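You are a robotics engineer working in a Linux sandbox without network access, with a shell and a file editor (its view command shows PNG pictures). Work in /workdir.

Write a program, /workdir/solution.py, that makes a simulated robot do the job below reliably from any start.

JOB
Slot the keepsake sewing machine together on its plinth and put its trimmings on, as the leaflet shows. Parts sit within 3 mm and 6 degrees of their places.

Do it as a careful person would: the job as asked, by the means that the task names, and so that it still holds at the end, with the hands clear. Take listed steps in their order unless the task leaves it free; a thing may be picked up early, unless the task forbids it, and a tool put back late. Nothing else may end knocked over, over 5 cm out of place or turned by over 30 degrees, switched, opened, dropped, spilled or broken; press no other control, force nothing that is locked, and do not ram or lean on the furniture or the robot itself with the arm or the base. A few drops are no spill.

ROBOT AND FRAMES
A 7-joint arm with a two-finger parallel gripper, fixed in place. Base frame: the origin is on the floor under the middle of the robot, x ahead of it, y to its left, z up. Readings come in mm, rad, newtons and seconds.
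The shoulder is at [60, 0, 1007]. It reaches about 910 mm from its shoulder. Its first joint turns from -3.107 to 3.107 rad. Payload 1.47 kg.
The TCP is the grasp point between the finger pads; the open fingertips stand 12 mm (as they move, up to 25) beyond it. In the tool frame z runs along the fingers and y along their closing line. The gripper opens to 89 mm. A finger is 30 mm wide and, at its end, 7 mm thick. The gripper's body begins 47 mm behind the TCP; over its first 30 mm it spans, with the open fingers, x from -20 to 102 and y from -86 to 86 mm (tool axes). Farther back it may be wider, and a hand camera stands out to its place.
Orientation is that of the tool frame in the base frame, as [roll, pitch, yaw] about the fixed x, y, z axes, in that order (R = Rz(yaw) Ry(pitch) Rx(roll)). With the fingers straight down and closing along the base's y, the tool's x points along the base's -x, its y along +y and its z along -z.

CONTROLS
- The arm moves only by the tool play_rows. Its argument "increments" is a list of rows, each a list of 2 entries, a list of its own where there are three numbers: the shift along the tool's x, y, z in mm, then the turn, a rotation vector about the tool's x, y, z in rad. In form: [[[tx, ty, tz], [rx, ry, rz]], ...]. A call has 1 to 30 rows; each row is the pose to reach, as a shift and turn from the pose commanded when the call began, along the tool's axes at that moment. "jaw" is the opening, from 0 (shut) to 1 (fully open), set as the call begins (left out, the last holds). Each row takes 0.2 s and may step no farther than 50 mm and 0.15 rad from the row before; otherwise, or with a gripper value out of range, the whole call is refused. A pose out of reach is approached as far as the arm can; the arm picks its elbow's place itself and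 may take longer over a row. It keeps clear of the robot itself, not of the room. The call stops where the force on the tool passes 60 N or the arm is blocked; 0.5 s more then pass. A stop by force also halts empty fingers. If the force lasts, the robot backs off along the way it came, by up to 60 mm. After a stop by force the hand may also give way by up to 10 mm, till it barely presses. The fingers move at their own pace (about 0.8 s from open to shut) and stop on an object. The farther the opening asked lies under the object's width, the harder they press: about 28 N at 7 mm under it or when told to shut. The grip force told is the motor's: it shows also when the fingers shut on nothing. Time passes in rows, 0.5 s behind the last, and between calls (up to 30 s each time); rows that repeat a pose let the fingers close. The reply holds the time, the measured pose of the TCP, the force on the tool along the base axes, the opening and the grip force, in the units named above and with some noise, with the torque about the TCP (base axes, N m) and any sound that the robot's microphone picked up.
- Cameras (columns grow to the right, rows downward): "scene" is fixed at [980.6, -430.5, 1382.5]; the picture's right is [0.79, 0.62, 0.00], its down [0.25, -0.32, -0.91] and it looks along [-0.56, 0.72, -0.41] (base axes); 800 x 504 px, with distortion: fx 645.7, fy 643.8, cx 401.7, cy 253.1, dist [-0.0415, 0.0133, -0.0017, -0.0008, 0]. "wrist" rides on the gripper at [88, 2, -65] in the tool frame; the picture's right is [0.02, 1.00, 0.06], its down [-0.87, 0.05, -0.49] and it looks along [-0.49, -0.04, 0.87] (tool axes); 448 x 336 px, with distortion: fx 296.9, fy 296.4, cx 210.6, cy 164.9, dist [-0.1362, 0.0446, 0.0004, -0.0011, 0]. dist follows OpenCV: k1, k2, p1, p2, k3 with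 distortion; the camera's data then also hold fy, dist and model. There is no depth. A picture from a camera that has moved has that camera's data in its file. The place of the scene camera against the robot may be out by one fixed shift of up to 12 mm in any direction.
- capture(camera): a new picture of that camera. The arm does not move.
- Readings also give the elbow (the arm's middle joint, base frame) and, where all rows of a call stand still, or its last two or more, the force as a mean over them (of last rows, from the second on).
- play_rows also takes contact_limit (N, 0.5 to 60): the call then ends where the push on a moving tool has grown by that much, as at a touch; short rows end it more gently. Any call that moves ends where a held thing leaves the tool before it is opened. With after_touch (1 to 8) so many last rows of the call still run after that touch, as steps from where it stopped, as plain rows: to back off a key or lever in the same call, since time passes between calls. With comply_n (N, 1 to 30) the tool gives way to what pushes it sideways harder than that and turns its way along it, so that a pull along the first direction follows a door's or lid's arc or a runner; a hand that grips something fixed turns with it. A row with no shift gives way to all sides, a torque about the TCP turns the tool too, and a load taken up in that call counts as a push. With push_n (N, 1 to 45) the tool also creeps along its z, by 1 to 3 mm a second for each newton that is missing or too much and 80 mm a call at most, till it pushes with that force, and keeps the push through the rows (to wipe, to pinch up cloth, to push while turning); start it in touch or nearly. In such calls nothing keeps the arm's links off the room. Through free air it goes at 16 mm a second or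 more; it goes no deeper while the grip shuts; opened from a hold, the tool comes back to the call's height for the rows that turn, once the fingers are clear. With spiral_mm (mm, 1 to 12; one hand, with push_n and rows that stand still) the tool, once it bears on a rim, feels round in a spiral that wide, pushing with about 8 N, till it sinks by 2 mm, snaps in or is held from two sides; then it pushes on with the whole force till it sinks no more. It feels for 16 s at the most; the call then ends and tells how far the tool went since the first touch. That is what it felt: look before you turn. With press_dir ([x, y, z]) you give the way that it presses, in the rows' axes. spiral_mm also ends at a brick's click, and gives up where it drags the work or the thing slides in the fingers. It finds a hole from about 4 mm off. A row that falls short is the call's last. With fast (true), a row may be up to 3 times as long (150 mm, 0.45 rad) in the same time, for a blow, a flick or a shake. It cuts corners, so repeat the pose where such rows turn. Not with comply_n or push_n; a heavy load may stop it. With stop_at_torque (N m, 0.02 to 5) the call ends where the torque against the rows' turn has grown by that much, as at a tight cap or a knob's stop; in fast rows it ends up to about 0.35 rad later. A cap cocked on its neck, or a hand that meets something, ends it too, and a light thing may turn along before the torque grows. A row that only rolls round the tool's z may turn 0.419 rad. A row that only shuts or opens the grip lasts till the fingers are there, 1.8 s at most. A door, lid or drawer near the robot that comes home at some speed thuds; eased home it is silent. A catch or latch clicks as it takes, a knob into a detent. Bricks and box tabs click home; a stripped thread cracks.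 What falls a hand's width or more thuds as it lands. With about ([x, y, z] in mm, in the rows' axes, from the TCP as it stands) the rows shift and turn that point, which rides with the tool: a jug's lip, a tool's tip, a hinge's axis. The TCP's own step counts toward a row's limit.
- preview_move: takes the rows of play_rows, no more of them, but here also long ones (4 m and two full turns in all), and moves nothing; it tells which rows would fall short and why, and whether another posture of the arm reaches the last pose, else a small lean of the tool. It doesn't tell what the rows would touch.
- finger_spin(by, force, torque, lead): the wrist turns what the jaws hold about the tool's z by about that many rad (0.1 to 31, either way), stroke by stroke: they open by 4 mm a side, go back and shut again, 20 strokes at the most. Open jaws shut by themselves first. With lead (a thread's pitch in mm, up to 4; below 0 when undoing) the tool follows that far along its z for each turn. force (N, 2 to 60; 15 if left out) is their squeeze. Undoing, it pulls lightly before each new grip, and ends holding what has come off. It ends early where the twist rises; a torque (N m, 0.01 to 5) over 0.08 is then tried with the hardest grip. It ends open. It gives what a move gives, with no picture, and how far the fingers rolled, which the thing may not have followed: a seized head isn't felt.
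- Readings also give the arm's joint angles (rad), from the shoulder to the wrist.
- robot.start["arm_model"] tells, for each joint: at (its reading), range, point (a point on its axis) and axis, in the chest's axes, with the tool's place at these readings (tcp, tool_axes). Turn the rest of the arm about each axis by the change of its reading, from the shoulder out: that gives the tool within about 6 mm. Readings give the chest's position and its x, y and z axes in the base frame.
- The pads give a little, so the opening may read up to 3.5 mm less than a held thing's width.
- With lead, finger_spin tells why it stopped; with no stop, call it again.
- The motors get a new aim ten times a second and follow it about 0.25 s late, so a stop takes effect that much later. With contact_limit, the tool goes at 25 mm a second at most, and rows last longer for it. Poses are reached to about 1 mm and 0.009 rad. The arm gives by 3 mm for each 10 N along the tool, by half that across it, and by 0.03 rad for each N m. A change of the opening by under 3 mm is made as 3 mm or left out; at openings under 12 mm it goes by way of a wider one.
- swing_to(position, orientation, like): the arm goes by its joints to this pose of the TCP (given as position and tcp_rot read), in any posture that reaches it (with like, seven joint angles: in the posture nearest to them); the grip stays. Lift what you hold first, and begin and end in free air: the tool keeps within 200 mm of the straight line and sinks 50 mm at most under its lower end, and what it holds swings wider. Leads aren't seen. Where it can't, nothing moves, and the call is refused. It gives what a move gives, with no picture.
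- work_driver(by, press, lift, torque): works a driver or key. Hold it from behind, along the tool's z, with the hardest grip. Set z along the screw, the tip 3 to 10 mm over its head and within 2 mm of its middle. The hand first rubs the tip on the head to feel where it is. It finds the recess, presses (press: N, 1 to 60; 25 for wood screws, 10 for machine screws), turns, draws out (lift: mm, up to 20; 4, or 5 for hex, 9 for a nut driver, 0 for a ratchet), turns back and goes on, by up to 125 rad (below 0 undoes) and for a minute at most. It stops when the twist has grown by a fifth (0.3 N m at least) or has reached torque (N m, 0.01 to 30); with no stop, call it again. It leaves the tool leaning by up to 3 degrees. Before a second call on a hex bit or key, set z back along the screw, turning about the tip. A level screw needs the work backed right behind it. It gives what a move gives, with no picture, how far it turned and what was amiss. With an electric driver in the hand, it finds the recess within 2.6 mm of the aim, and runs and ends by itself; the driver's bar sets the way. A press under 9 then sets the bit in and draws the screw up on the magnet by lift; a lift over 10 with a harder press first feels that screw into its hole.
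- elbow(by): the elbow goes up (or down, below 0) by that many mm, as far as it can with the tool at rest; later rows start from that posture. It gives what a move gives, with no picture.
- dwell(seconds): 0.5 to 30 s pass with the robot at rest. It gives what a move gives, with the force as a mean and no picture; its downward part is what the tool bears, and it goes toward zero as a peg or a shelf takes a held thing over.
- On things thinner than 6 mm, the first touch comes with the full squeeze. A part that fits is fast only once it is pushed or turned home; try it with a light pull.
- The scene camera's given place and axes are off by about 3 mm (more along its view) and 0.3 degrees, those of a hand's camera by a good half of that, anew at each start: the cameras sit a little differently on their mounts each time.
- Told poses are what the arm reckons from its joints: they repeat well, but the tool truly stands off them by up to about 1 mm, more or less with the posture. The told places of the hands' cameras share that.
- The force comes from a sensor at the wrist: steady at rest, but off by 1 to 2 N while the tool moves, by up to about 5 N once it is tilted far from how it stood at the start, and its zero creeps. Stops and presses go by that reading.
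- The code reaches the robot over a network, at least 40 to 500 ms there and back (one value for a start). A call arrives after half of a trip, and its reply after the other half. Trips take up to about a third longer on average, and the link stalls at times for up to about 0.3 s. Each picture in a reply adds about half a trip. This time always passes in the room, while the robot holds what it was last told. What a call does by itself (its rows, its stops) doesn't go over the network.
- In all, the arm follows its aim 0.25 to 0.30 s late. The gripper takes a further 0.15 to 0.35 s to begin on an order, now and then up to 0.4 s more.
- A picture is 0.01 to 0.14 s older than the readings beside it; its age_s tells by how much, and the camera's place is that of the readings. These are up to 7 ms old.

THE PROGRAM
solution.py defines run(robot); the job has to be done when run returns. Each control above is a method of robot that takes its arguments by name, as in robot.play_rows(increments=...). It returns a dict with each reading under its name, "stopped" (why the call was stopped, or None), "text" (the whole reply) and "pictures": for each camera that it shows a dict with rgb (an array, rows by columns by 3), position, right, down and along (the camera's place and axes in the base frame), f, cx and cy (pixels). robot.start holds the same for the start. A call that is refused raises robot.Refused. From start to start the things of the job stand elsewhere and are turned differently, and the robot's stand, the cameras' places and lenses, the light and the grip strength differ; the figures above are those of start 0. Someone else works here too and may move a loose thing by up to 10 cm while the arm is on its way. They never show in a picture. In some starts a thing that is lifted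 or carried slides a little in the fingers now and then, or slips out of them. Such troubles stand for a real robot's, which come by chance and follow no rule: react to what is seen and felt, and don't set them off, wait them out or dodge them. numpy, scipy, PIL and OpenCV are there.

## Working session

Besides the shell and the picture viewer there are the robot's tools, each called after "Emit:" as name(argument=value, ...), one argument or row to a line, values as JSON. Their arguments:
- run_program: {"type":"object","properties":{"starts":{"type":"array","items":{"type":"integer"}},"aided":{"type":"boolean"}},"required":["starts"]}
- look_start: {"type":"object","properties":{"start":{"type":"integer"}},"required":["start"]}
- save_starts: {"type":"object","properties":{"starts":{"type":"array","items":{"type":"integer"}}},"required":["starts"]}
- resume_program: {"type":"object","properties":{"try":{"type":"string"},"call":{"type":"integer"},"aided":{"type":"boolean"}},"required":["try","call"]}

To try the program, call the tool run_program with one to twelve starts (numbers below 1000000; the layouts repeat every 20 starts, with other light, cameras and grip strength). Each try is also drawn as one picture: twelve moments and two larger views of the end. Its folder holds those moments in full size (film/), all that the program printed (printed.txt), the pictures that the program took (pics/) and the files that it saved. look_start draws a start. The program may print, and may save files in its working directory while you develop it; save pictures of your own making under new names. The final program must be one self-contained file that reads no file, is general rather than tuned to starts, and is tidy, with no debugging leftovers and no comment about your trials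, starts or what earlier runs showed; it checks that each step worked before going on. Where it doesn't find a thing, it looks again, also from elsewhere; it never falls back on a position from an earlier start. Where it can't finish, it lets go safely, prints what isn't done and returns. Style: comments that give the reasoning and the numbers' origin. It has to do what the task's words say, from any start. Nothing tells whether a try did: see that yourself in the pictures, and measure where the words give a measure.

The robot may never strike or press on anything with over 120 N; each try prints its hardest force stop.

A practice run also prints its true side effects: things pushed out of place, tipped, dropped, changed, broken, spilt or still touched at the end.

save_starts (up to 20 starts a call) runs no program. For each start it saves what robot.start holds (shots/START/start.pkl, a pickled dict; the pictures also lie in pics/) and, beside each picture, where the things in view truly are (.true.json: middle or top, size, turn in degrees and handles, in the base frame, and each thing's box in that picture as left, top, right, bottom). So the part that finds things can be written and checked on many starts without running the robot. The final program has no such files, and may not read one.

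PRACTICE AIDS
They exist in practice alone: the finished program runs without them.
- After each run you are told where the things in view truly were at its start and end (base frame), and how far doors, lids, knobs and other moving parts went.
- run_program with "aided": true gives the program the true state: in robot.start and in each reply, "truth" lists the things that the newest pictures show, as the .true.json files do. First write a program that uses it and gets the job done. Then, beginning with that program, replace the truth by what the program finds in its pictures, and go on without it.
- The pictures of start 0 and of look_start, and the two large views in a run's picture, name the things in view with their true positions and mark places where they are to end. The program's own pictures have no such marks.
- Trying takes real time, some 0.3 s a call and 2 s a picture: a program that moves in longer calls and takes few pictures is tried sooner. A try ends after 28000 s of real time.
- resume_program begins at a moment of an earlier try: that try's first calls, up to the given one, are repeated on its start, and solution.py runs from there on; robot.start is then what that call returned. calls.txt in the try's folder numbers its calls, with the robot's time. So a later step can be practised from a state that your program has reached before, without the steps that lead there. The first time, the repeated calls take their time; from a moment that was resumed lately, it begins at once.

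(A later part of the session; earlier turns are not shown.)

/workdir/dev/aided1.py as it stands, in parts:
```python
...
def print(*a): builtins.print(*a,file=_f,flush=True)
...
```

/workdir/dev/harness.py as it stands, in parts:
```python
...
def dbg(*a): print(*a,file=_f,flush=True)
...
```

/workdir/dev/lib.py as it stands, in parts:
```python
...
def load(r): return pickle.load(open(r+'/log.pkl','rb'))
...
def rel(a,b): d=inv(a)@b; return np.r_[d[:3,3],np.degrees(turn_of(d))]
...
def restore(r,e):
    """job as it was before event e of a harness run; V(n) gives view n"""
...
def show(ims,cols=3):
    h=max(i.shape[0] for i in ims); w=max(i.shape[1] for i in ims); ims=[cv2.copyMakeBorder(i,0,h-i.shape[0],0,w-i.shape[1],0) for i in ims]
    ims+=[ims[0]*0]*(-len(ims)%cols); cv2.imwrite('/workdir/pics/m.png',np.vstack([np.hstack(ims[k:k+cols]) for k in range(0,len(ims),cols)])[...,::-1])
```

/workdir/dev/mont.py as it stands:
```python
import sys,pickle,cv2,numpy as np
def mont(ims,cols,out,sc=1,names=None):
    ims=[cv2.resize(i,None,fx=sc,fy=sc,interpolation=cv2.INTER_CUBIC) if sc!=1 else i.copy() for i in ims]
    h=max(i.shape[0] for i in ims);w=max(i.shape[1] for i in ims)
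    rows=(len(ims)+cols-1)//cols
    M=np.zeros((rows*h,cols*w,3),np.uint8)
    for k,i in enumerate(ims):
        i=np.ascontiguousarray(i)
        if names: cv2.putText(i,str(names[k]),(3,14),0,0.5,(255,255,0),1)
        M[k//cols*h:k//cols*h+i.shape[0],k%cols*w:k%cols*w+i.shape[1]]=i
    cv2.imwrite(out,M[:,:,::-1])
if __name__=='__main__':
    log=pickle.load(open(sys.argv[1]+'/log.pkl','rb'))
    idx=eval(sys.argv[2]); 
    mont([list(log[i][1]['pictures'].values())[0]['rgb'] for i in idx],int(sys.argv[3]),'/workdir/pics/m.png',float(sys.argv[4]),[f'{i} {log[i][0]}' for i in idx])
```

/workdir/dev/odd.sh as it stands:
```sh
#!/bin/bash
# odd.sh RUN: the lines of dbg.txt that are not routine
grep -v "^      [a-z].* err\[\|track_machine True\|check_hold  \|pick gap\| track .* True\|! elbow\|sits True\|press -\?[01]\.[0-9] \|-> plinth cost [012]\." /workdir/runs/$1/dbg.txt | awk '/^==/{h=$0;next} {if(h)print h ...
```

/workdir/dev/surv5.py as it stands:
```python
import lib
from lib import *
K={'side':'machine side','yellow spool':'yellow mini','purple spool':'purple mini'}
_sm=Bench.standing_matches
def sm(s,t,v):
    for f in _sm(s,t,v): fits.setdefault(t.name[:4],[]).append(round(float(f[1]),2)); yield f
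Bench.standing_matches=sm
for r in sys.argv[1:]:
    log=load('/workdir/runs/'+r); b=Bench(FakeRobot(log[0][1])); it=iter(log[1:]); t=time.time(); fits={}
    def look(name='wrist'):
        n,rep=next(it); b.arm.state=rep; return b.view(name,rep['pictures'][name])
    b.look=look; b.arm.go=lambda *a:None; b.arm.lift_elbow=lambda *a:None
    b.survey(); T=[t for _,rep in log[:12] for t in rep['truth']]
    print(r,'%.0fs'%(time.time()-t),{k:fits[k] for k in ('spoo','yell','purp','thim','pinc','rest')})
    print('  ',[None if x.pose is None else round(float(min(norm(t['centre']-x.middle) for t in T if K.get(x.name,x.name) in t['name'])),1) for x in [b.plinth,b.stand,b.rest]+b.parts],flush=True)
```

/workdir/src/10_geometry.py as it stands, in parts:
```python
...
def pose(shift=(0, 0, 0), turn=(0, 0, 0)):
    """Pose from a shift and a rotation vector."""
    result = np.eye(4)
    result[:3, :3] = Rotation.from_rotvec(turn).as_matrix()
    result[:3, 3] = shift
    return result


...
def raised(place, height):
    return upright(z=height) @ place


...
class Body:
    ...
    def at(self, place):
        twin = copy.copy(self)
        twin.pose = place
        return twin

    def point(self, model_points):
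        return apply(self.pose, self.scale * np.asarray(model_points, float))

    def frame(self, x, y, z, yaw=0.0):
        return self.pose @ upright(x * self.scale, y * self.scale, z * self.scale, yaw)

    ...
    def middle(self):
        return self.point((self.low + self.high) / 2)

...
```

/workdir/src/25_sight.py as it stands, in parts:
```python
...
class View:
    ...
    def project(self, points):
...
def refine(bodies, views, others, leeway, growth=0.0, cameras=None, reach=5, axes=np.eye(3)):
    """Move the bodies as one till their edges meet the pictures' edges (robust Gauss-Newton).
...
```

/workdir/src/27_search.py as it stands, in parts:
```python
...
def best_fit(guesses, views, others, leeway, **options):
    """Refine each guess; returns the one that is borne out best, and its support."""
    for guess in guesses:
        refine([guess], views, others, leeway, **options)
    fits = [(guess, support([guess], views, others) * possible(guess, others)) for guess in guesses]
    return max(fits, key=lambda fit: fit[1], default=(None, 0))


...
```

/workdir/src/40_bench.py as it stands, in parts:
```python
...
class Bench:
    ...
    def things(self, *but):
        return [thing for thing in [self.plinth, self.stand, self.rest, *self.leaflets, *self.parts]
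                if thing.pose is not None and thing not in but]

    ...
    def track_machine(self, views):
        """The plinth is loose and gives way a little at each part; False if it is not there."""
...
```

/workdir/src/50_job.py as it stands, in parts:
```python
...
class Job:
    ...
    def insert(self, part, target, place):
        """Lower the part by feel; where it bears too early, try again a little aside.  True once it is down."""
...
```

```bash
cd /workdir/dev && sed -i 's/b.arm.go=lambda \*a:None;/b.travel=lambda *a:None;/' surv5.py && (nohup python surv5.py $(cd ../runs; ls -d 018_start8[0-5] 018_start9[78] 020_* 017_*) > o0.txt 2>&1 &) ; awk '/^== side/{n++} n>=1' ../runs/020_start94/dbg.txt | grep -v "track_machine\| track .* True\|! elbow" | awk '/^== yellow/{exit} {print}' | grep -n "==\|sits\|press\|SETBACK\|hunt\|SLID" | cut -c1-150 | head -120
```

```text
1:== side t=60 real=138 [ 0.4  0.5 -0.2  1.4  0.5  1.   2. ]
4:  SETBACK TEST DROP at 0.17 z=879 gap 12.0
7:  [e17 p23] hunt side err[-0.4 -0.2  0.2] t96/96 (40s)
17:  [e24 p26] hunt side err[-0.2 -0.1 -0.3] t95/95 (19s)
21:  SETBACK the fingers met something beside the side
27:  [e43 p37] hunt side err[-0.2 -0.6 -0.2] t95/94 (142s)
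31:  SETBACK the fingers met something beside the side
35:  [e60 p48] hunt side err[-0.6  0.1 -1.2] t94/94 (28s)
39:  SETBACK the fingers met something beside the side
43:  [e79 p59] hunt side err[-0.4 -0.2 -0.2] t94/94 (20s)
48:  [e85 p63] check_hold SLID [0.28, 0.31] [ 0.9 -0.2 -1.7 -1.1] err[ 0.1 -0.3 -2. ] t1/3
50:     press 1.1 (1.3, [0, -2, 3])
53:  [e89 p68] hunt side err[-0.2  0.3 -1. ] t1/1 (236s)
58:     press -0.0 (0.1, [0, 0, 2])
59:  [e98 p76] sits True 0.3 [ 0.2  0.4  1.   0.1 -0.6  0.1] err[-0.5 -1.2 -1.6] t0/1
60:== side t=589 real=999 [ 0.3  0.5  0.4  1.7 -0.2  1.  -0.7]
65:     press 0.9 (0.9, [0, 0, 1])
66:  [e107 p84] sits False 0.33 [-0.1 -2.3  7.9 -1.7 -0.2  0.1] err[ 0.3  0.7 -2.2] t0/0
67:  [e109 p86] sits True 0.45 [-0.3 -0.1  0.3 -0.2  0.1 -0. ] err[ 0.5  0.4 -0.9] t0/0
68:== head plate t=645 real=1087 [0.6 0.3 0.  1.8 0.1 1.  1.9]
71:  SETBACK TEST DROP at 0.13 z=861 gap 12.0
74:  [e124 p97] hunt head plate err[-0.6 -0.2 -1.5] t0/0 (23s)
79:     press -0.1 (-0.0, [0, 0, 1])
80:  [e133 p105] sits True 0.54 [ 0.5 -0.1  0.6 -0.1  0.6  0.1] err[-0.3  0.2 -1. ] t0/0
81:== hand wheel t=755 real=1198 [ 0.6  0.5  0.2  1.5 -0.1  1.1  0.8]
84:  SETBACK TEST DROP at 0.63 z=842 gap 12.0
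89:  [e148 p116] hunt hand wheel err[ 0.2 -0.6 -1.6] t90/90 (13s)
95:     press -0.3 (-0.1, [-1, -1, 5])
96:  [e157 p124] sits True 0.58 [ 0.  -0.3  0.8  0.3 -2.2 -0.2] err[-0.6  0.5 -1.3] t0/0
97:== spool deck t=865 real=1295 [ 0.2  0.3 -0.1  2.3  1.3  1.  -2.4]
100:  SETBACK TEST DROP at 0.12 z=818 gap 36.4
103:  [e171 p135] hunt spool deck err[-0.6 -0.3 -0.5] t16/16 (137s)
109:     press 5.2 (5.7, [0, -1, 0]) (5.2, [0, 0, 0])
111:     press 5.0 (5.8, [0, 0, 0]) (5.1, [0, -1, 0]) (5.1, [1, 0, 0])
113:     press 5.5 (5.6, [0, -1, 0]) (5.5, [1, 0, 0])
115:     press 4.7 (4.7, [1, 0, 1]) (4.8, [0, 0, 0])
117:     press 5.0 (4.9, [0, -1, 0]) (5.0, [0, 0, 0])
119:     press 5.5 (5.5, [0, 0, 0]) (5.5, [0, -1, 0])
121:     press 4.9 (5.0, [0, 0, 0]) (4.9, [0, 0, 0])
123:     press 5.7 (5.6, [0, 0, 0]) (5.7, [0, 0, 0])
125:     press 5.3 (5.6, [0, 0, 0]) (5.3, [0, 0, 0])
127:     press 4.7 (5.0, [0, -1, 0]) (4.7, [0, -1, 0])
129:     press 5.3 (5.6, [0, -1, 0]) (5.4, [0, 0, 0])
131:     press 4.9 (5.1, [0, -1, 0]) (5.0, [0, -2, 1])
133:     press 5.5 (5.8, [0, 0, 0]) (5.5, [0, -1, 0])
135:     press 5.5 (5.6, [0, -1, 0]) (5.5, [0, -1, 0])
137:     press 5.5 (5.5, [0, 0, 0]) (5.5, [0, -1, 0])
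139:     press 5.3 (5.5, [0, 0, 0]) (5.4, [0, 0, 0])
141:     press 4.6 (5.5, [0, -1, 0]) (4.7, [0, -1, 0]) (4.6, [0, -1, 0])
143:     press 5.6 (5.7, [0, -1, 0]) (5.7, [0, 0, 0])
145:     press 5.3 (5.5, [0, -1, 0]) (5.3, [0, -1, 0])
147:     press 5.5 (5.6, [0, -1, 0]) (5.5, [0, -1, 0])
149:     press 5.2 (5.3, [0, -1, 0]) (5.2, [0, -1, 0])
152:     press 0.2 (0.4, [0, 0, 0])
154:  [e222 p188] hunt spool deck err[-0.2 -0.4 -0.9] t0/0 (11s)
159:     press 2.8 (2.9, [0, -1, 0]) (2.5, [0, -1, 1])
161:     press 2.8 (2.9, [0, -1, 1]) (2.8, [0, -1, 1])
162:  [e233 p198] sits False 0.59 [  1.5   0.3   0.3  -0.6   8.8 179.8] err[-0.3 -1.6 -3.5] t0/5
163:  [e235 p200] sits False 0.52 [ -1.    0.1   2.6  -0.7   5.8 179.7] err[-0.3 -1.6 -3.5] t0/5
164:  SETBACK the spool deck does not sit right
168:  [e246 p209] hunt spool deck err[-1.  -0.5 -0.6] t5/5 (41s)
169:  [e248 p209] sits False 0.52 [ 0.  -0.   0.   0.1  0.  -0.1] err[-1.  -0.5 -0.6] t5/5
174:     press 1.1 (1.8, [0, 0, 2])
175:  [e257 p217] sits False 0.61 [  2.7  -0.6   0.2  -1.9   0.2 179.9] err[-0.5 -0.3 -4.6] t0/0
176:  [e259 p219] sits False 0.52 [ -0.2  -0.1   4.   -0.6  -2.1 179.5] err[-0.5 -0.3 -4.6] t0/0
177:  SETBACK the spool deck does not sit right
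179:  SETBACK the arm fell short
182:  [e270 p228] hunt spool deck err[-0.7 -0.8 -0.9] t0/0 (22s)
183:  [e272 p228] sits False 0.53 [ 0.  -0.2  0.1  0.1  0.  -0.1] err[-0.7 -0.8 -0.9] t0/0
186:  [e277 p232] check_hold SLID [0.41, 0.48] [-3.  -0.1  2.  -2.1] err[ 3.4 -0.8 -4.8] t2/0
188:     press 2.4 (2.5, [1, 0, 0]) (2.2, [0, 0, 1])
190:     press 2.4 (2.3, [0, -1, 2]) (2.4, [0, 0, 2])
191:  [e283 p238] sits False 0.64 [  -1.8   -2.2    2.6    2.4    0.  -180. ] err[ 3.6  2.2 -6.3] t0/0
192:  [e285 p240] sits False 0.59 [ -4.4  -1.8   6.3   0.1  -1.3 179.7] err[ 3.6  2.2 -6.3] t0/0
193:  SETBACK the spool deck does not sit right
195:  SETBACK the arm fell short
198:  [e296 p249] hunt spool deck err[ -0.8  -0.4 -17.9] t179/0 (47s)
208:     press -2.7 (-2.7, [0, 0, 2])
210:  [e308 p258] hunt spool deck err[-1.3 -0.8 -0.9] t0/0 (9s)
215:     press 2.0 (2.5, [0, 0, 0]) (2.0, [0, 1, 0])
217:     press 2.0 (3.9, [0, 0, -1]) (1.7, [0, 0, 0]) (2.2, [0, 0, 0])
218:  [e319 p268] sits True 0.6 [ 2.1 -0.1  0.3  0.1 -1.2 -0. ] err[ 0.4 -0.1 -4.6] t0/0
```

```bash
cd /workdir/dev && awk '/\[e171 /{n=1} n' ../runs/020_start94/dbg.txt | grep -v "! elbow" | awk '/e180 /{exit} {print}' | cut -c1-160;  awk '/\[e222 /{n=1} n' ../runs/020_start94/dbg.txt | grep -v "! elbow\| track [^s]" | awk '/e260 /{exit} {print}' | cut -c1-160 | head -40; awk '/\[e308 /{n=1} n' ../runs/020_start94/dbg.txt | grep -v "! elbow\| track [^s]" | head -40 | cut -c1-160
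cat > /tmp/v.py <<'E'
import sys; sys.path.insert(0,'/workdir/dev')
from lib import *
job,b,V,ev,log=restore('020_start94',233)
ims=[]
for n in (139,141,190,192,196,197,199,200,213,216,218,219):
    v=V(n); c=v.project(b.plinth.point((22,14,85))) if n not in (190,) else np.array([224,200])
    ims.append(cv2.resize(cv2.getRectSubPix(v.rgb,(200,160),tuple(c.tolist())),None,fx=2.2,fy=2.2,interpolation=cv2.INTER_CUBIC))
show(ims,4)
E
python /tmp/v.py
```

```text
  [e171 p135] hunt spool deck err[-0.6 -0.3 -0.5] t16/16 (137s)
  [e173 p135] transfer spool deck -> plinth cost 0.3 w33 open43 lean 0.16 room 3.9
  [e175 p137] track spool deck True 0.75 err[ 0.  -0.5 -1.7] t16/16
  [e174 p137] pick gap 31.6 (19s)
     TRUTH moved grey rest [-3. -2.  0.] tilt 0
  [e176 p139] check_hold  [0.35, 0.35] [-1.7 -0.1  0.2 -0.6] err[-1. -0. -1.] t0/1
  [e177 p139] track_machine True 0.63 [ 0.4 -0.2  0.5  0.1] err[-0.1  0.1 -0.2] t0/0
  [e178 p141] check_hold  [0.35, 0.37] [-2.  -0.1  1.3 -1.1] err[-0.9  0.2 -1.1] t0/1
  [e179 p141] track_machine True 0.62 [-0.   0.2 -0.1  0. ] err[-0.1  0.3 -0.4] t0/0
     press 5.2 (5.7, [0, -1, 0]) (5.2, [0, 0, 0])
  [e222 p188] hunt spool deck err[-0.2 -0.4 -0.9] t0/0 (11s)
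  [e224 p188] transfer spool deck -> plinth cost 0.0 w33 open43 lean 0.00 room 4.0
  [e226 p190] track spool deck True 0.68 err[ 0.7 -0.3 -1. ] t0/0
  [e225 p190] pick gap 31.6 (9s)
  [e227 p192] check_hold  [0.43, 0.47] [-2.4 -0.3  2.3 -1.6] err[ 0.1  0.3 -0.8] t0/0
  [e228 p192] track_machine True 0.62 [-0.2 -0.1 -0.1  0. ] err[-0.2  0.2 -0.4] t0/0
  [e229 p194] check_hold  [0.51, 0.54] [-2.4 -0.2  2.  -1.3] err[ 0.3  0.5 -1. ] t0/0
  [e230 p194] track_machine True 0.62 [ 0.1 -0.1  0.  -0. ] err[-0.1  0.1 -0.4] t0/0
     press 2.8 (2.9, [0, -1, 0]) (2.5, [0, -1, 1])
  [e231 p196] check_hold  [0.54, 0.55] [-1.5 -0.2  1.1 -0.4] err[-0.2  0.3 -1.4] t0/0
  [e232 p196] track_machine True 0.62 [ 0.1  0.1 -0.1  0. ] err[-0.   0.2 -0.5] t0/0
     press 2.8 (2.9, [0, -1, 1]) (2.8, [0, -1, 1])
  [e234 p198] track_machine True 0.51 [ 0.   0.4 -0.   0. ] err[-0.   0.6 -0.5] t0/0
  [e233 p198] sits False 0.59 [  1.5   0.3   0.3  -0.6   8.8 179.8] err[-0.3 -1.6 -3.5] t0/5
  [e236 p200] track_machine True 0.5 [-0.6 -0.4  0.5 -0.1] err[-0.6  0.1  0. ] t0/0
  [e235 p200] sits False 0.52 [ -1.    0.1   2.6  -0.7   5.8 179.7] err[-0.3 -1.6 -3.5] t0/5
  SETBACK the spool deck does not sit right
     ! play_rows ['out of reach, approached as far as the arm can: row 5 (row 5: the arm is stretched; short by 4.0 mm and 0.0 rad)'] None z=993
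  [e238 p206] track_machine True 0.43 [ 0.2  0.1 -0.6  0. ] err[-0.4  0.3 -0.5] t0/0
  [e237 p206] take_stock lost: spool deck (61s)
  [e247 p209] identify spool deck [504. 340. 759.] 0.52 [0.2, 0.09, 0.07, 0.52] err[-1.  -0.5 -0.6] t5/5 (19s)
  [e246 p209] hunt spool deck err[-1.  -0.5 -0.6] t5/5 (41s)
  [e249 p209] track_machine True 0.5 [-0.2  0.2  0.6  0. ] err[-0.6  0.5  0.1] t0/0
  [e248 p209] sits False 0.52 [ 0.  -0.   0.   0.1  0.  -0.1] err[-1.  -0.5 -0.6] t5/5
  [e250 p209] transfer spool deck -> plinth cost 0.2 w33 open43 lean 0.08 room 4.0
  [e252 p211] track spool deck True 0.59 err[ 0.7 -0.4 -3. ] t6/5
  [e251 p211] pick gap 31.2 (19s)
  [e253 p213] check_hold  [0.44, 0.49] [-1.9 -0.1  0.9 -1.5] err[ 1.1 -0.3 -2.9] t0/0
  [e254 p213] track_machine True 0.62 [ 0.2 -0.1 -0.1  0.1] err[-0.4  0.4 -0. ] t0/0
  [e255 p215] check_hold  [0.49, 0.52] [-2.2 -0.1  1.4 -1.4] err[ 1.2 -0.4 -2.8] t0/1
  [e256 p215] track_machine True 0.61 [ 0.1  0.  -0.5  0. ] err[-0.2  0.5 -0.6] t0/0
     press 1.1 (1.8, [0, 0, 2])
  [e258 p217] track_machine True 0.52 [ 0.2 -0.4  0.1 -0.1] err[-0.   0.1 -0.5] t0/0
  [e257 p217] sits False 0.61 [  2.7  -0.6   0.2  -1.9   0.2 179.9] err[-0.5 -0.3 -4.6] t0/0
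  [e308 p258] hunt spool deck err[-1.3 -0.8 -0.9] t0/0 (9s)
  [e310 p258] transfer spool deck -> plinth cost 0.0 w33 open43 lean 0.00 room 4.0
  [e312 p260] track spool deck True 0.56 err[ 0.2 -1.3 -1.8] t0/0
  [e311 p260] pick gap 31.2 (11s)
  [e313 p262] check_hold  [0.43, 0.46] [-1.8 -0.1  1.4 -1.6] err[ 1.   0.3 -2.1] t0/0
  [e314 p262] track_machine True 0.61 [ 0.2 -0.3  0.4  0.1] err[ 0.1 -0.3 -0.1] t0/0
  [e315 p264] check_hold  [0.48, 0.51] [-2.2 -0.3  2.1 -1.7] err[ 0.6  0.2 -2.6] t0/0
  [e316 p264] track_machine True 0.6 [-0.1  0.2 -0.3 -0. ] err[-0.1 -0.2 -0.5] t0/0
     press 2.0 (2.5, [0, 0, 0]) (2.0, [0, 1, 0])
  [e317 p266] check_hold  [0.54, 0.54] [-1.  -0.2  0.5 -0.1] err[ 1.6  0.2 -2.7] t0/1
  [e318 p266] track_machine True 0.62 [ 0.2 -0.1  0.1 -0.1] err[ 0.1 -0.3 -0.4] t0/0
     press 2.0 (3.9, [0, 0, -1]) (1.7, [0, 0, 0]) (2.2, [0, 0, 0])
  [e320 p268] track_machine True 0.52 [-0.5  0.  -0.2  0. ] err[-0.3 -0.3 -0.6] t0/0
  [e319 p268] sits True 0.6 [ 2.1 -0.1  0.3  0.1 -1.2 -0. ] err[ 0.4 -0.1 -4.6] t0/0
== yellow spool t=1772 real=2378 [ 0.3  0.4  0.4  1.8 -0.2  1.  -2.3]
  [e321 p268] transfer yellow spool -> plinth cost 0.0 w17 open27 lean 0.00 room 4.0
  [e322 p270] pick gap 17.2 (10s)
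  [e324 p272] check_hold  [0.45, 0.47] [-1.  -0.1  0.6 -0. ] err[-0.2  0.2 -1. ] t0/0
  [e325 p272] track_machine True 0.55 [-0.1 -0.1  0.  -0. ] err[-0.4 -0.4 -0.5] t0/0
  [e326 p274] check_hold  [0.4, 0.42] [-1.  -0.1  0.7  0. ] err[ 0.2  0.3 -1.1] t0/0
  [e327 p274] track_machine True 0.58 [ 0.1 -0.1  0.1 -0. ] err[-0.3 -0.5 -0.4] t0/0
     press 1.5 (1.5, [0, 0, 0]) (1.6, [0, 0, 0])
  [e329 p276] track_machine True 0.5 [ 0.3  0.3 -0.   0. ] err[ 0.  -0.2 -0.4] t0/0
  [e328 p276] sits False 0.45 [   0.8    0.6    0.4   -1.9   -6.9 -134.8] err[-0.  -2.8 -1.6] t0/5
  [e331 p278] track_machine True 0.47 [-0.6  0.3  0.8  0. ] err[-0.6  0.1  0.4] t0/0
  [e330 p278] sits False 0.54 [  -0.1    1.4    2.4   -2.7   -5.8 -134.8] err[-0.  -2.8 -1.6] t0/5
  SETBACK the yellow spool does not sit right
     ! play_rows ['out of reach, approached as far as the arm can: row 5 (row 5: the arm is stretched; short by 5.0 mm and 0.0 rad)'] None z=996
  SETBACK the arm fell short
  [e333 p284] track_machine True 0.45 [ 0.3  0.1 -1.  -0.1] err[-0.2  0.1 -0.6] t0/0
  [e332 p284] take_stock lost: yellow spool (24s)
  [e341 p287] identify yellow spool [504. 355. 759.] 0.51 [0.12, 0.11, 0.13, 0.51] err[ 0.1 -0.5  0. ] t6/5
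  [e340 p287] hunt yellow spool err[ 0.1 -0.5  0. ] t6/5 (17s)
  [e343 p287] track_machine True 0.47 [ 0.1 -0.1  0.7  0.1] err[-0.1  0.1  0.1] t0/0
  [e342 p287] sits False 0.5 [ -0.1   0.1  -0.    0.1  -8.3 -91.9] err[ 0.1 -0.5  0. ] t6/5
  [e344 p287] transfer yellow spool -> plinth cost 0.2 w17 open27 lean 0.10 room 4.0
  [e345 p289] pick gap 17.6 (14s)
  [e347 p291] check_hold  [0.49, 0.49] [-0.   0.1 -0.2 -0. ] err[-1.2  0.9 -1.5] t0/3
  [e348 p291] track_machine True 0.45 [-0.3  0.3 -0.6 -0.1] err[-0.5  0.3 -0.5] t0/0
  [e349 p293] check_hold  [0.43, 0.43] [-1.  -0.   0.4 -0. ] err[-0.8  0.7 -1.5] t0/3
```

View /workdir/pics/m.png

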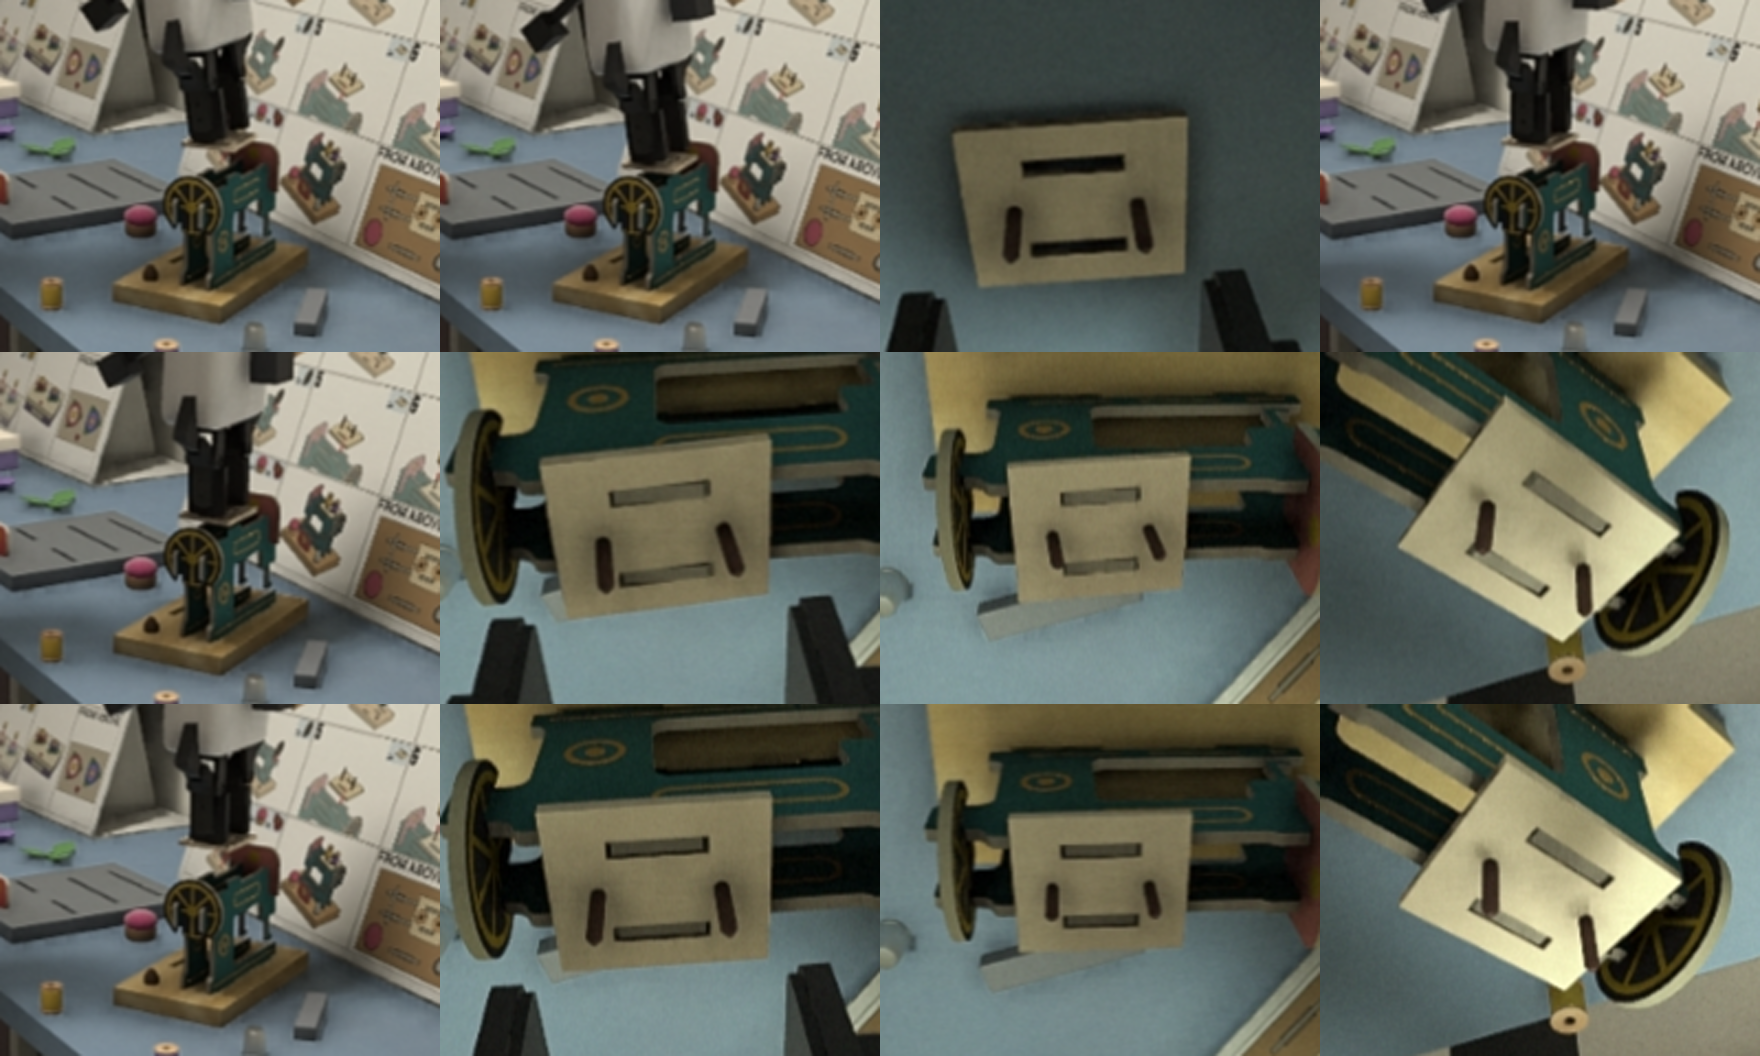

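```bash
cd /workdir/dev && cat > pecks.sh <<'E'
#!/bin/bash
# pecks.sh RUNS: per part, number of presses / last height
for r in "$@"; do echo -n "$(basename $r): "; awk '/^==/{if(s)printf "%s%s ", (n>1? n"x":""), h; s=1;n=0;h="-"} /^     press/{n++;h=$2} END{printf "%s%s\n", (n>1? n"x":""), h}' $r/dbg.txt; done
E
chmod +x pecks.sh; ./pecks.sh ../runs/01[578]_* ../runs/020_* ../runs/025_*; cat o0.txt | grep -v "^0"
```

```text
015_start48: 0.3 -0.8 0.8 0.1 -0.1 -0.2 10x-1.3 -0.6 0.4 -0.4
015_start49: 0.4 -0.4 -0.1 0.1 -0.1 -1.0 0.8 -0.4 0.8 -0.5
015_start60: -0.8 -0.8 -0.5 -0.7 -1.3 -1.0 -0.5 0.4 0.6 0.2
015_start61: 0.1 0.6 -0.4 -0.0 -0.4 -0.4 -0.4 -0.5 -0.1 -0.1
015_start70: 0.5 0.8 0.1 -0.6 -0.3 -0.9 -0.2 -0.6 0.3 -0.2
015_start77: 0.6 2x1.3 2x2.8 -1.0 0.1 -0.0 0.9 56.2
017_start40: -0.4 -0.3 -0.0 2x-0.2 0.2 -0.0 -0.4 2x-0.4 0.4 -
017_start55: 3x-0.2 -1.4 0.1 -0.7 3x-1.2 1.1 -0.0 2x-0.1 0.4 2x-0.4
017_start57: 
017_start59: 0.5 3x1.0 -1.8 -0.2 -0.3 -0.4 -1.1 0.2 -0.1 1.7
017_start62: 0.6 2x0.3 0.1 0.1 0.1 -1.2 2x-1.1 1.0 2x1.3 -0.5
017_start63: 1.3 0.6 -0.5 0.1 -0.2 -0.7 -1.2 40x1.7
017_start64: 1.1 1.2 0.1 -0.3 0.1 0.6 -1.3 -
017_start65: -0.2 3x0.3 -0.1 -0.5 -0.8 -0.4 -0.5 2x0.2 -
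018_start80: 0.2 0.1 -0.2 -0.2 -0.3 -0.4 -0.8 -0.6 -0.1 0.0
018_start81: 0.1 0.0 0.1 0.0 -1.2 -0.7 -0.5 -1.3 0.1 0.4
018_start83: -0.0 -0.2 -1.3 -0.9 -0.5 0.2 -0.1 -0.5 0.6 -0.2
018_start84: 0.1 -0.9 -0.4 -0.8 -0.9 -0.0 -0.3 0.6 0.1 -0.2
018_start85: 5x0.7 6x-0.4 7x-1.2
018_start86: 0.8 0.4 -0.5 -0.7 2x-0.5 -0.3 -0.4 -0.5 -0.0 0.1
018_start88: 0.5 -0.9 -0.3 0.7 0.4 -0.6 -0.3 -0.2 -0.1 -0.3
018_start89: 0.6 1.1 -0.5 -0.3 -0.3 -0.9 -0.4 -0.2 0.8 0.0
018_start90: 1.0 0.1 0.3 0.1 -0.5 -1.0 -0.8 -0.3 0.2 0.3
018_start96: -0.2 0.2 0.5 -0.2 -0.5 -0.8 -0.9 -0.8 0.3 0.3
018_start97: 0.4 -0.6 -0.4 -0.3 -0.3 -0.2 -1.3 -0.2 -0.3 0.3
018_start98: 0.1 -0.4 -0.1 -0.7 0.2 -0.5 -0.2 0.0 1.3 0.5
020_start104: -0.1 -0.8 -0.0 89x-0.7 -1.4 -0.6 0.0 -0.4 1.3 0.5
020_start105: -0.1 -0.5 -0.7 -0.7 3x-0.3 2x-1.5 -0.8 -0.0 1.2 2x-0.2
020_start82: 3x-0.3 -0.5 -0.3 0.3 24x-0.1 -0.1 -1.1 -0.4 0.3 2x1.1
020_start87: 0.9 0.6 -0.3 23x1.9 -0.3 0.1 -1.6 -0.6 -
020_start91: 3x0.7 2x0.5 -
020_start92: -0.4 3x4.1 0.1 -0.5 -0.4 -0.2 -0.6 2x-0.3 0.9 -0.1
020_start93: 9x7.6 2x-0.8 0.1 -0.1 0.1 0.4 -0.1 -0.1 0.9 0.2
020_start94: 2x-0.0 0.9 -0.1 -0.3 30x2.0 4x1.2 2x-0.8 -0.4 0.8 11x0.2
020_start95: 0.2 -0.1 0.0 -0.7 -0.3 -0.9 -0.3 3x2.7 2x0.5 4x-0.5
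020_start99: 0.6 0.7 0.3 0.1 0.1 -
025_start106: 0.1 0.4 0.2 12x0.1 14x0.0
025_start108: 0.1 0.8 -0.4 -0.5 -0.4 -0.0 -
   [1.1, 1.0, 1.7, 1.8, 1.6, 1.6, 1.8, 1.1, 1.1, 1.2, 1.5, 1.6, 0.9]
```

```bash
cd /workdir/dev && ./odd.sh 018_start85 130 | head -24; echo ....; awk '/^== spool deck/{n=1} /^== yellow/{exit} n' ../runs/020_start82/dbg.txt | grep -v "! elbow\| track [^s]\|track_machine" | cut -c1-130 | (head -22; echo ...; tail -12); echo ....;  awk '/^== heart/{n=1} n' ../runs/020_start94/dbg.txt | grep -v "! elbow\|track_machine" | cut -c1-130 | head -30; echo ...; awk '/^== purple/{n=1} /^== thimble/{exit} n' ../runs/015_start48/dbg.txt | grep -v "! elbow\|track_machine" | cut -c1-130 | head -14
```

```text
     ! swing_to [] None z=922
  [e0 p12] survey level 748.2 scale 0.929 [0.48, 0.73, 0.86, 0.53, 0.42, 0.42, 0.45, 0.45, 0.66, 0.61, 0.52, 0.55, 0.51, 0.49, 0.3
== side t=61 real=238 [ 0.5  0.8 -0.2  0.9 -0.5  1.2  1.3]
     press 7.6 (7.8, [0, 0, 0]) (7.6, [0, 0, 0])
     press 9.3 (9.2, [0, 0, 1]) (9.3, [0, 0, 1])
     press 8.7 (9.6, [0, 0, 1]) (8.8, [0, 0, 1]) (8.7, [0, 0, 1])
     press 9.2 (10.8, [0, 0, 1]) (10.0, [0, 0, 1]) (9.1, [0, 0, 0]) (9.3, [-1, 0, 1])
== side t=179 real=377 [ 0.6  0.4 -0.1  1.7  0.1  1.   2.2]
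     press 5.5 (7.9, [0, 0, 1]) (7.2, [0, 0, 1]) (5.8, [0, 1, 1]) (5.5, [-1, 0, 1])
     press 8.6 (8.5, [0, 0, 1]) (8.6, [0, 0, 1])
     press 8.1 (8.1, [-1, 1, 0]) (8.1, [0, 0, 1])
     press 6.8 (6.9, [0, 0, 0]) (6.9, [1, 1, 0])
     press 7.7 (8.6, [0, 1, 1]) (8.0, [0, 0, 1]) (7.7, [0, 0, 1])
== head plate t=298 real=577 [ 0.2  0.4  0.3  1.8 -0.2  1.  -0.8]
     ! play_rows [] stopped in row 4: the held thing left the tool; the commanded pose is now the measured one z=864
  SETBACK stopped in row 4: the held thing left the tool; the commanded pose is now the measured one
  [e40 p54] take_stock lost: head plate (30s)
  [e52 p57] identify head plate [422. 394. 764.] 0.76 [0.16, 0.16, 0.17, 0.76] err[-0.3 -0.3  0.6] t90/90 (12s)
  [e51 p57] hunt head plate err[-0.3 -0.3  0.1] t90/90 (25s)
  [e53 p57] transfer head plate -> plinth cost 7.6 w43 open53 lean 0.63 room 1.6
     ! swing_to [] None z=1062
     feel 3 short 5.0 [0.3, 0.5, 0.9]
     ! play_rows [] stopped in row 21: the held thing left the tool; the commanded pose is now the measured one z=870
  SETBACK stopped in row 21: the held thing left the tool; the commanded pose is now the measured one
....
== spool deck t=268 real=432 [ 0.4  0.3  0.4  1.8 -0.1  1.  -0.2]
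  [e41 p52] transfer spool deck -> plinth cost 0.0 w32 open42 lean 0.00 room 4.0
  [e43 p54] track spool deck True 0.73 err[-0.1 -0.7 -1.3] t0/0
  [e42 p54] pick gap 32.0 (10s)
  SETBACK TEST DROP at 0.57 z=884 gap 36.5
  [e44 p60] take_stock lost: spool deck (106s)
  [e54 p63] identify spool deck [489. 349. 748.] 0.51 [0.16, 0.16, 0.1, 0.51] err[13.3  3.8  8.1] t58/122 (48s)
  [e53 p63] hunt spool deck err[13.3  3.8  8.1] t58/122 (68s)
  [e55 p63] transfer spool deck -> plinth cost 3.0 w44 open54 lean 0.23 room 4.0
  [e57 p65] track spool deck True 0.61 err[12.6  3.3  8. ] t57/122
  [e56 p65] pick gap 43.2 (18s)
  [e58 p67] check_hold  [0.42, 0.43] [-0.2  0.1  0.3 -1. ] err[ 0.1 -1.  15.9] t0/179
  [e60 p69] check_hold  [0.44, 0.45] [ 0.  -0.2  0.1 -1.6] err[ 0.7 -0.5 16. ] t0/179
     press 6.3 (6.3, [0, 0, 1]) (6.3, [1, 0, 2])
  [e62 p71] check_hold  [0.44, 0.44] [-0.1  0.1  0.6 -0.7] err[-0.2  0.1 16.2] t0/179
     press 6.7 (6.5, [0, 0, 1]) (6.8, [1, 0, 1])
  [e64 p73] check_hold  [0.44, 0.44] [-0.3  0.1  0.2 -0.8] err[ 0.7 -0.5 15.6] t0/179
     press 6.2 (6.3, [0, 0, 2]) (6.3, [0, 0, 2])
  [e66 p75] check_hold  [0.44, 0.44] [-0.1  0.2  0.3 -0.9] err[-0.1 -0.4 16.1] t0/179
     press 6.4 (6.4, [0, 0, 2]) (6.5, [0, 0, 1])
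  [e68 p77] check_hold  [0.44, 0.45] [-0.4  0.1  0.1 -0.9] err[ 1.1 -0.1 16.2] t0/179
     press 6.3 (6.2, [0, 0, 2]) (6.3, [0, 0, 2])
...
....
== heart sign t=2253 real=2821 [ 1.4  0.9 -0.5  1.4 -0.2  1.2 -1.1]
  [e407 p347] transfer heart sign -> plinth cost 1.7 w52 open58 lean 0.31 room 4.0
  [e409 p349] track heart sign True 0.76 err[-0.5 -0.2 -0.3] t0/0
  [e408 p349] pick gap 52.4 (14s)
  SETBACK TEST DROP at 0.35 z=820 gap 57.2
  [e412 p355] track parts stand True 0.67 err[ 0.2 -0.1 -0.8] t0/0
  [e413 p355] track rest True 0.64 err[-0.2 -0.4 -1.5] t0/0
  [e410 p355] take_stock lost: heart sign (20s)
  [e415 p358] identify heart sign [306. 410. 759.] 0.65 [0.64, 0.05, 0.04, 0.65] err[-0.3 -0.6  0. ] t0/0
  [e414 p358] hunt heart sign err[-0.3 -0.6 -1.1] t0/0 (9s)
  [e416 p358] transfer heart sign -> plinth cost 1.7 w52 open58 lean 0.31 room 4.0
  [e418 p360] track heart sign True 0.77 err[-0.6 -0.7 -0.7] t0/0
  [e417 p360] pick gap 52.4 (13s)
  [e419 p362] check_hold  [0.67, 0.68] [ 0.5 -0.  -0.3 -0.4] err[-0.7 -0.5 -0.8] t0/1
  [e421 p364] check_hold  [0.47, 0.47] [ 0.1 -0.  -0.1 -0.2] err[-1.  -0.  -0.9] t0/1
     press 10.9 (10.9, [1, -1, -1]) (10.9, [0, -1, -1])
  [e423 p366] check_hold  [0.42, 0.42] [ 0.2 -0.  -0.1  0.1] err[-0.2 -0.5 -0. ] t0/0
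     press 11.1 (11.0, [0, -1, 0]) (11.1, [0, -1, 0])
  [e425 p368] check_hold  [0.57, 0.59] [ 0.4 -0.1 -0.3 -0.8] err[-0.5  0.1 -0.8] t0/1
     press 10.8 (10.8, [0, -1, 0]) (10.8, [0, -1, -1])
  [e427 p370] check_hold  [0.51, 0.52] [ 0.3 -0.1 -0.4 -0.8] err[-1.   0.1 -0.3] t0/1
     press 10.9 (11.0, [0, -1, 0]) (10.9, [0, -1, -1])
  [e429 p372] check_hold  [0.55, 0.55] [ 0.1 -0.  -0.2 -0.6] err[-0.7 -0.2 -1.1] t0/1
     press 10.7 (10.7, [0, -1, 0]) (10.7, [0, -1, 0])
  [e431 p374] check_hold  [0.56, 0.58] [ 0.7 -0.1 -0.5 -0.9] err[-0.4 -0.2 -1.1] t0/0
     press 10.7 (10.9, [1, -2, -1]) (10.7, [0, -1, -1])
  [e433 p376] check_hold  [0.33, 0.35] [ 0.3 -0.  -0.9 -1. ] err[-0.8  0.1 -1.3] t0/1
     press 10.9 (10.6, [0, -1, 0]) (10.9, [0, -1, 0])
  [e435 p378] check_hold  [0.45, 0.46] [-0.9 -0.1  0.2 -0.9] err[-0.9 -0.4 -1.1] t0/1
     press 10.6 (10.6, [0, -1, -1]) (10.6, [1, -1, -1])
...
== purple spool t=408 real=365 [ 0.5  0.6  0.2  1.5 -0.1  1.1 -0.8]
  [e71 p65] transfer purple spool -> plinth cost 2.8 w18 open28 lean 1.10 room 0.9
  [e73 p67] track purple spool True 0.58 err[-0.1 -1.1 -0.4] t0/0
  [e72 p67] pick gap 17.6 (11s)
  [e74 p69] check_hold SLID [0.33, 0.51] [-0.4  0.   5.9 11.2] err[-1.   1.1 -3.1] t11/0
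  [e76 p71] check_hold  [0.48, 0.52] [ 1.4 -0.  -1.   0.1] err[-1.2  1.3 -4.1] t0/12
     press 15.1 (14.9, [1, 0, 1]) (15.1, [0, 1, 2])
  [e78 p73] check_hold  [0.48, 0.53] [ 0.7  0.  -0.9 -0.1] err[-1.   0.5 -4.3] t0/12
     press 15.2 (15.1, [0, 0, 2]) (15.2, [0, 1, 2])
  [e80 p75] check_hold  [0.51, 0.53] [ 0.9  0.  -0.7  0. ] err[-1.3  0.6 -3.8] t0/11
     press 15.5 (15.5, [1, 0, 2]) (15.5, [1, 0, 2])
  [e82 p77] check_hold  [0.5, 0.53] [ 1.5  0.  -1.3  0.1] err[-0.6  1.4 -4.6] t0/11
     press 15.4 (15.4, [1, 0, 1]) (15.4, [1, 0, 2])
  [e84 p79] check_hold  [0.5, 0.53] [ 1.6  0.  -1.2  0.1] err[-1.1  0.8 -4.4] t0/11
```

```bash
cd /workdir/dev && cat > /tmp/v.py <<'E'
import sys; sys.path.insert(0,'/workdir/dev')
from lib import *
# free fit (with growth) of the deck in the pick views + sits views
for r in ['020_start94','018_start80','018_start81','018_start83','018_start84','018_start86','018_start88','018_start89','018_start90','018_start96']:
    evs=pickle.load(open('/workdir/runs/'+r+'/events.pkl','rb'))
    e=[i for i,x in enumerate(evs) if x['tag']=='sits' and x['args'][0]==4][0 if '94' not in r else -2]
    job,b,V,ev,log=restore(r,e); views=[V(n) for n in ev['args'][1]]; p=b.parts[4]
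    b.track_machine(views); seated=p.at(b.plinth.frame(*p.seat))
    T={t['name']:t for v in views for t in v.rep['truth']}; t=T['spool deck']
    f,s=best_fit([p.at(seated.pose)],views,b.things(p),(1,1,1,.03,.03,.003))
    g=p.at(seated.pose); refine([g],views[:1],b.things(p),(1,1,0,0,0,.003),growth=.05)
    h=p.at(seated.pose); refine([h],views,b.things(p),(.05,.05,3,0.001,0.001,.003))
    print(r,'%.3f'%p.scale,np.array(t['size'])/p.scale,'true z',round(t['centre'][2]-T['slotted plinth']['centre'][2]-95*p.scale,1),'fit',rel(seated.pose,f.pose),'growth %.3f'%(g.scale/p.scale),rel(seated.pose,g.pose)[:2],'z only',rel(seated.pose,h.pose)[:3])
E
python /tmp/v.py; cat o0.txt | grep -v "^0"
```

```text
020_start94 0.968 [53.72 46.49 21.69] true z 4.0 fit [ 0.06  1.46 -0.29  5.74  0.18 -0.02] growth 1.006 [0.09 2.13] z only [0.02 0.08 3.01]
018_start80 0.975 [54.34 46.14 21.53] true z 0.4 fit [-0.07  0.38  0.16 -0.33  0.16  0.03] growth 1.001 [-0.06  0.12] z only [-0.03  0.03 -0.09]
018_start81 0.958 [54.26 45.92 21.91] true z -0.0 fit [-0.11  0.92 -0.05 -3.33  0.17  0.09] growth 1.000 [-0.1   0.13] z only [-0.06  0.01 -0.17]
018_start83 0.927 [53.92 46.37 21.57] true z -0.1 fit [ 0.04 -0.08 -0.09  0.15  0.26  0.03] growth 1.000 [ 0.05 -0.03] z only [ 0.02 -0.02 -0.03]
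018_start84 0.932 [53.64 46.13 22.53] true z 0.4 fit [ 0.26 -0.64  0.1   2.93 -0.02 -0.  ] growth 1.000 [0.23 0.07] z only [0.09 0.01 0.06]
018_start86 0.969 [53.68 46.46 21.68] true z -0.0 fit [ 0.26  0.21 -0.2  -1.46 -0.07  0.03] growth 1.001 [0.23 0.06] z only [ 0.11  0.01 -0.03]
018_start88 0.980 [54.09 45.93 22.45] true z 0.9 fit [-0.06  0.21  0.12  0.47  0.04  0.02] growth 0.999 [-0.07  0.08] z only [-0.03  0.02 -0.09]
018_start89 0.964 [53.93 45.63 21.78] true z 0.4 fit [ 0.01  1.14  0.64 -2.84 -0.13  0.02] growth 1.001 [-0.   -0.09] z only [0.   0.   0.14]
018_start90 0.969 [53.69 46.46 21.68] true z -0.0 fit [ 0.   -0.    0.07  0.02 -0.   -0.03] growth 1.002 [0.   0.03] z only [-0.   -0.    0.07]
018_start96 0.934 [53.54 46.04 22.49] true z 0.3 fit [-0.1   0.18 -0.41 -2.99  0.22  0.03] growth 1.002 [-0.08 -0.14] z only [-0.04 -0.03  0.05]
   [1.1, 1.0, 1.7, 1.8, 1.6, 1.6, 1.8, 1.1, 1.1, 1.2, 1.5, 1.6, 0.9]
```

```bash
cd /workdir/dev && cat o0.txt | cut -c1-150; ps aux | grep surv5 | head -3
```

```text
017_start40 113s {'spoo': [0.48, 0.18, 0.15, 0.08, 0.11, 0.06, 0.06, 0.1, 0.08, 0.12, 0.12, 0.1, 0.1, 0.12, 0.09, 0.1, 0.06, 0.04, 0.05, 0.05, 0.05, 0
   [1.1, 1.0, 1.7, 1.8, 1.6, 1.6, 1.8, 1.1, 1.1, 1.2, 1.5, 1.6, 0.9]
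017_start55 97s {'spoo': [0.61, 0.22, 0.23, 0.09, 0.0, 0.0, 0.0, 0.0, 0.12, 0.11, 0.11, 0.13, 0.0, 0.13, 0.08, 0.11, 0.05, 0.06, 0.08, 0.06, 0.06, 0.0
   [0.7, 1.3, 3.2, 0.4, 0.7, 1.4, 0.8, 0.5, 0.7, 0.5, 1.1, 1.0, 0.9]
Traceback (most recent call last):
  File "/workdir/dev/surv5.py", line 13, in <module>
    b.survey(); T=[t for _,rep in log[:12] for t in rep['truth']]
    ~~~~~~~~^^
  File "/workdir/src/40_bench.py", line 183, in survey
    views += self.overviews(TABLE_PLACES[1:])
             ~~~~~~~~~~~~~~^^^^^^^^^^^^^^^^^^
  File "/workdir/src/40_bench.py", line 172, in overviews
    return [view for patch in patches for view in self.look_round(patch, count, 360)]
                                                  ~~~~~~~~~~~~~~~^^^^^^^^^^^^^^^^^^^
  File "/workdir/src/40_bench.py", line 165, in look_round
    views.append(self.look_from(hand))
                 ~~~~~~~~~~~~~~^^^^^^
  File "/workdir/src/40_bench.py", line 145, in look_from
    return self.look()
           ~~~~~~~~~^^
  File "/workdir/dev/surv5.py", line 11, in look
    n,rep=next(it); b.arm.state=rep; return b.view(name,rep['pictures'][name])
          ~~~~^^^^
StopIteration
agent    10868  0.0  0.0   4320  2636 ?        S    20:47   0:00 grep surv5
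```

```bash
cd /workdir/dev && (nohup python surv5.py $(cd ../runs; ls -d 018_start8[0-5] 018_start9[78] 020_* 017_start59 017_start6*) > o0.txt 2>&1 &) ; cat > sit1.py <<'E'
from lib import *
# z-only heights of all routine sits events
for r in sys.argv[1:]:
    evs=pickle.load(open('/workdir/runs/'+r+'/events.pkl','rb')); out=[]
    log=load('/workdir/runs/'+r); import lib; lib.load=lambda r_:log
    for e in [i for i,x in enumerate(evs) if x['tag']=='sits']:
        job,b,V,ev,_=restore(r,e); views=[V(n) for n in ev['args'][1]]; k=ev['args'][0]; p=b.parts[k]
        b.track_machine(views); seated=p.at(b.plinth.frame(*p.seat)); rock=0.03*bool(p.kind.slots); play=.5 if p.round else .1
        guesses = [p.at(raised(seated.pose, h) @ pose(turn=(a, 0, 0))) for h in (0, 3) for a in {0, -rock, rock}]
        f,s=best_fit(guesses,views,b.things(p),(.05,.05,2,.001,.001,.001))
        out.append('%d/%d:%.1f'%(k,len(views),f.middle[2]-seated.middle[2]))
    lib.load=load; print(r,*out,flush=True)
E
timeout 550 python sit1.py 020_start94 018_start80 018_start81 018_start83 018_start84 018_start86
```

```text
020_start94 0/2:1.1 1/2:0.5 1/2:0.3 2/2:0.0 3/2:0.1 4/2:1.9 4/2:2.5 4/3:2.1 4/2:3.4 4/2:3.2 4/3:3.3 4/2:0.8 4/2:-0.7 4/2:3.0 5/2:-0.4 5/2:1.7 5/3:0.9 5/2:2.4 6/2:-0.3 7/2:-0.0 8/2:0.0 9/2:3.8 0/4:0.7 1/4:0.1 2/4:0.1 3/4:-0.2 4/4:0.0 5/4:0.4 6/4:0.2 7/4:-0.6 8/4:0.1 9/4:0.0
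018_start80 0/2:0.7 0/2:2.0 1/2:1.1 2/2:0.1 3/2:-0.1 4/2:-0.1 5/2:0.3 6/2:-0.9 7/2:0.5 8/2:0.2 9/2:-0.1 0/4:0.0 1/4:-0.0 1/3:0.1 2/4:-0.0 3/4:-0.0 4/4:0.1 5/4:0.2 6/4:-0.1 7/4:-1.1 8/4:0.0 9/4:-0.2
018_start81 0/2:0.8 1/2:0.3 2/2:0.2 3/2:0.4 4/2:-0.2 5/2:0.7 6/2:0.8 7/2:-0.4 7/2:-0.3 8/2:1.1 9/2:-0.3 0/4:0.1 1/4:0.2 2/4:-0.2 3/4:-0.0 4/4:-0.1 5/4:-0.0 6/4:-0.0 7/4:-0.2 8/4:0.2 9/4:-0.2
018_start83 0/2:0.4 1/2:0.5 2/2:0.5 3/2:-0.3 4/2:-0.0 5/2:0.3 6/2:-0.6 7/2:0.3 8/2:0.4 9/2:0.1 0/4:0.1 1/4:0.2 2/4:0.0 3/4:0.0 4/4:-0.0 5/4:0.2 6/4:0.1 7/4:-1.0 8/4:0.4 9/4:-0.2
018_start84 0/2:0.8 1/2:-0.2 2/2:0.7 2/2:1.4 3/2:0.4 4/2:0.1 5/2:-0.4 6/2:-0.6 7/2:3.0 7/2:-0.4 8/2:0.5 9/2:-0.9 0/4:0.3 1/4:0.1 2/4:-0.1 3/4:0.1 4/4:-0.2 5/4:0.0 6/4:0.0 7/4:-0.7 8/4:0.5 9/4:0.4
018_start86 0/2:0.2 0/2:-0.1 1/2:-0.4 2/2:0.2 3/2:0.1 4/2:-0.0 5/2:0.2 6/2:-0.9 7/2:2.0 8/2:0.2 9/2:0.1 0/4:0.0 1/4:-0.0 2/4:0.1 3/4:0.0 4/4:-0.1 5/4:0.3 6/4:0.3 7/4:-0.6 8/4:0.4 9/4:-0.2
```

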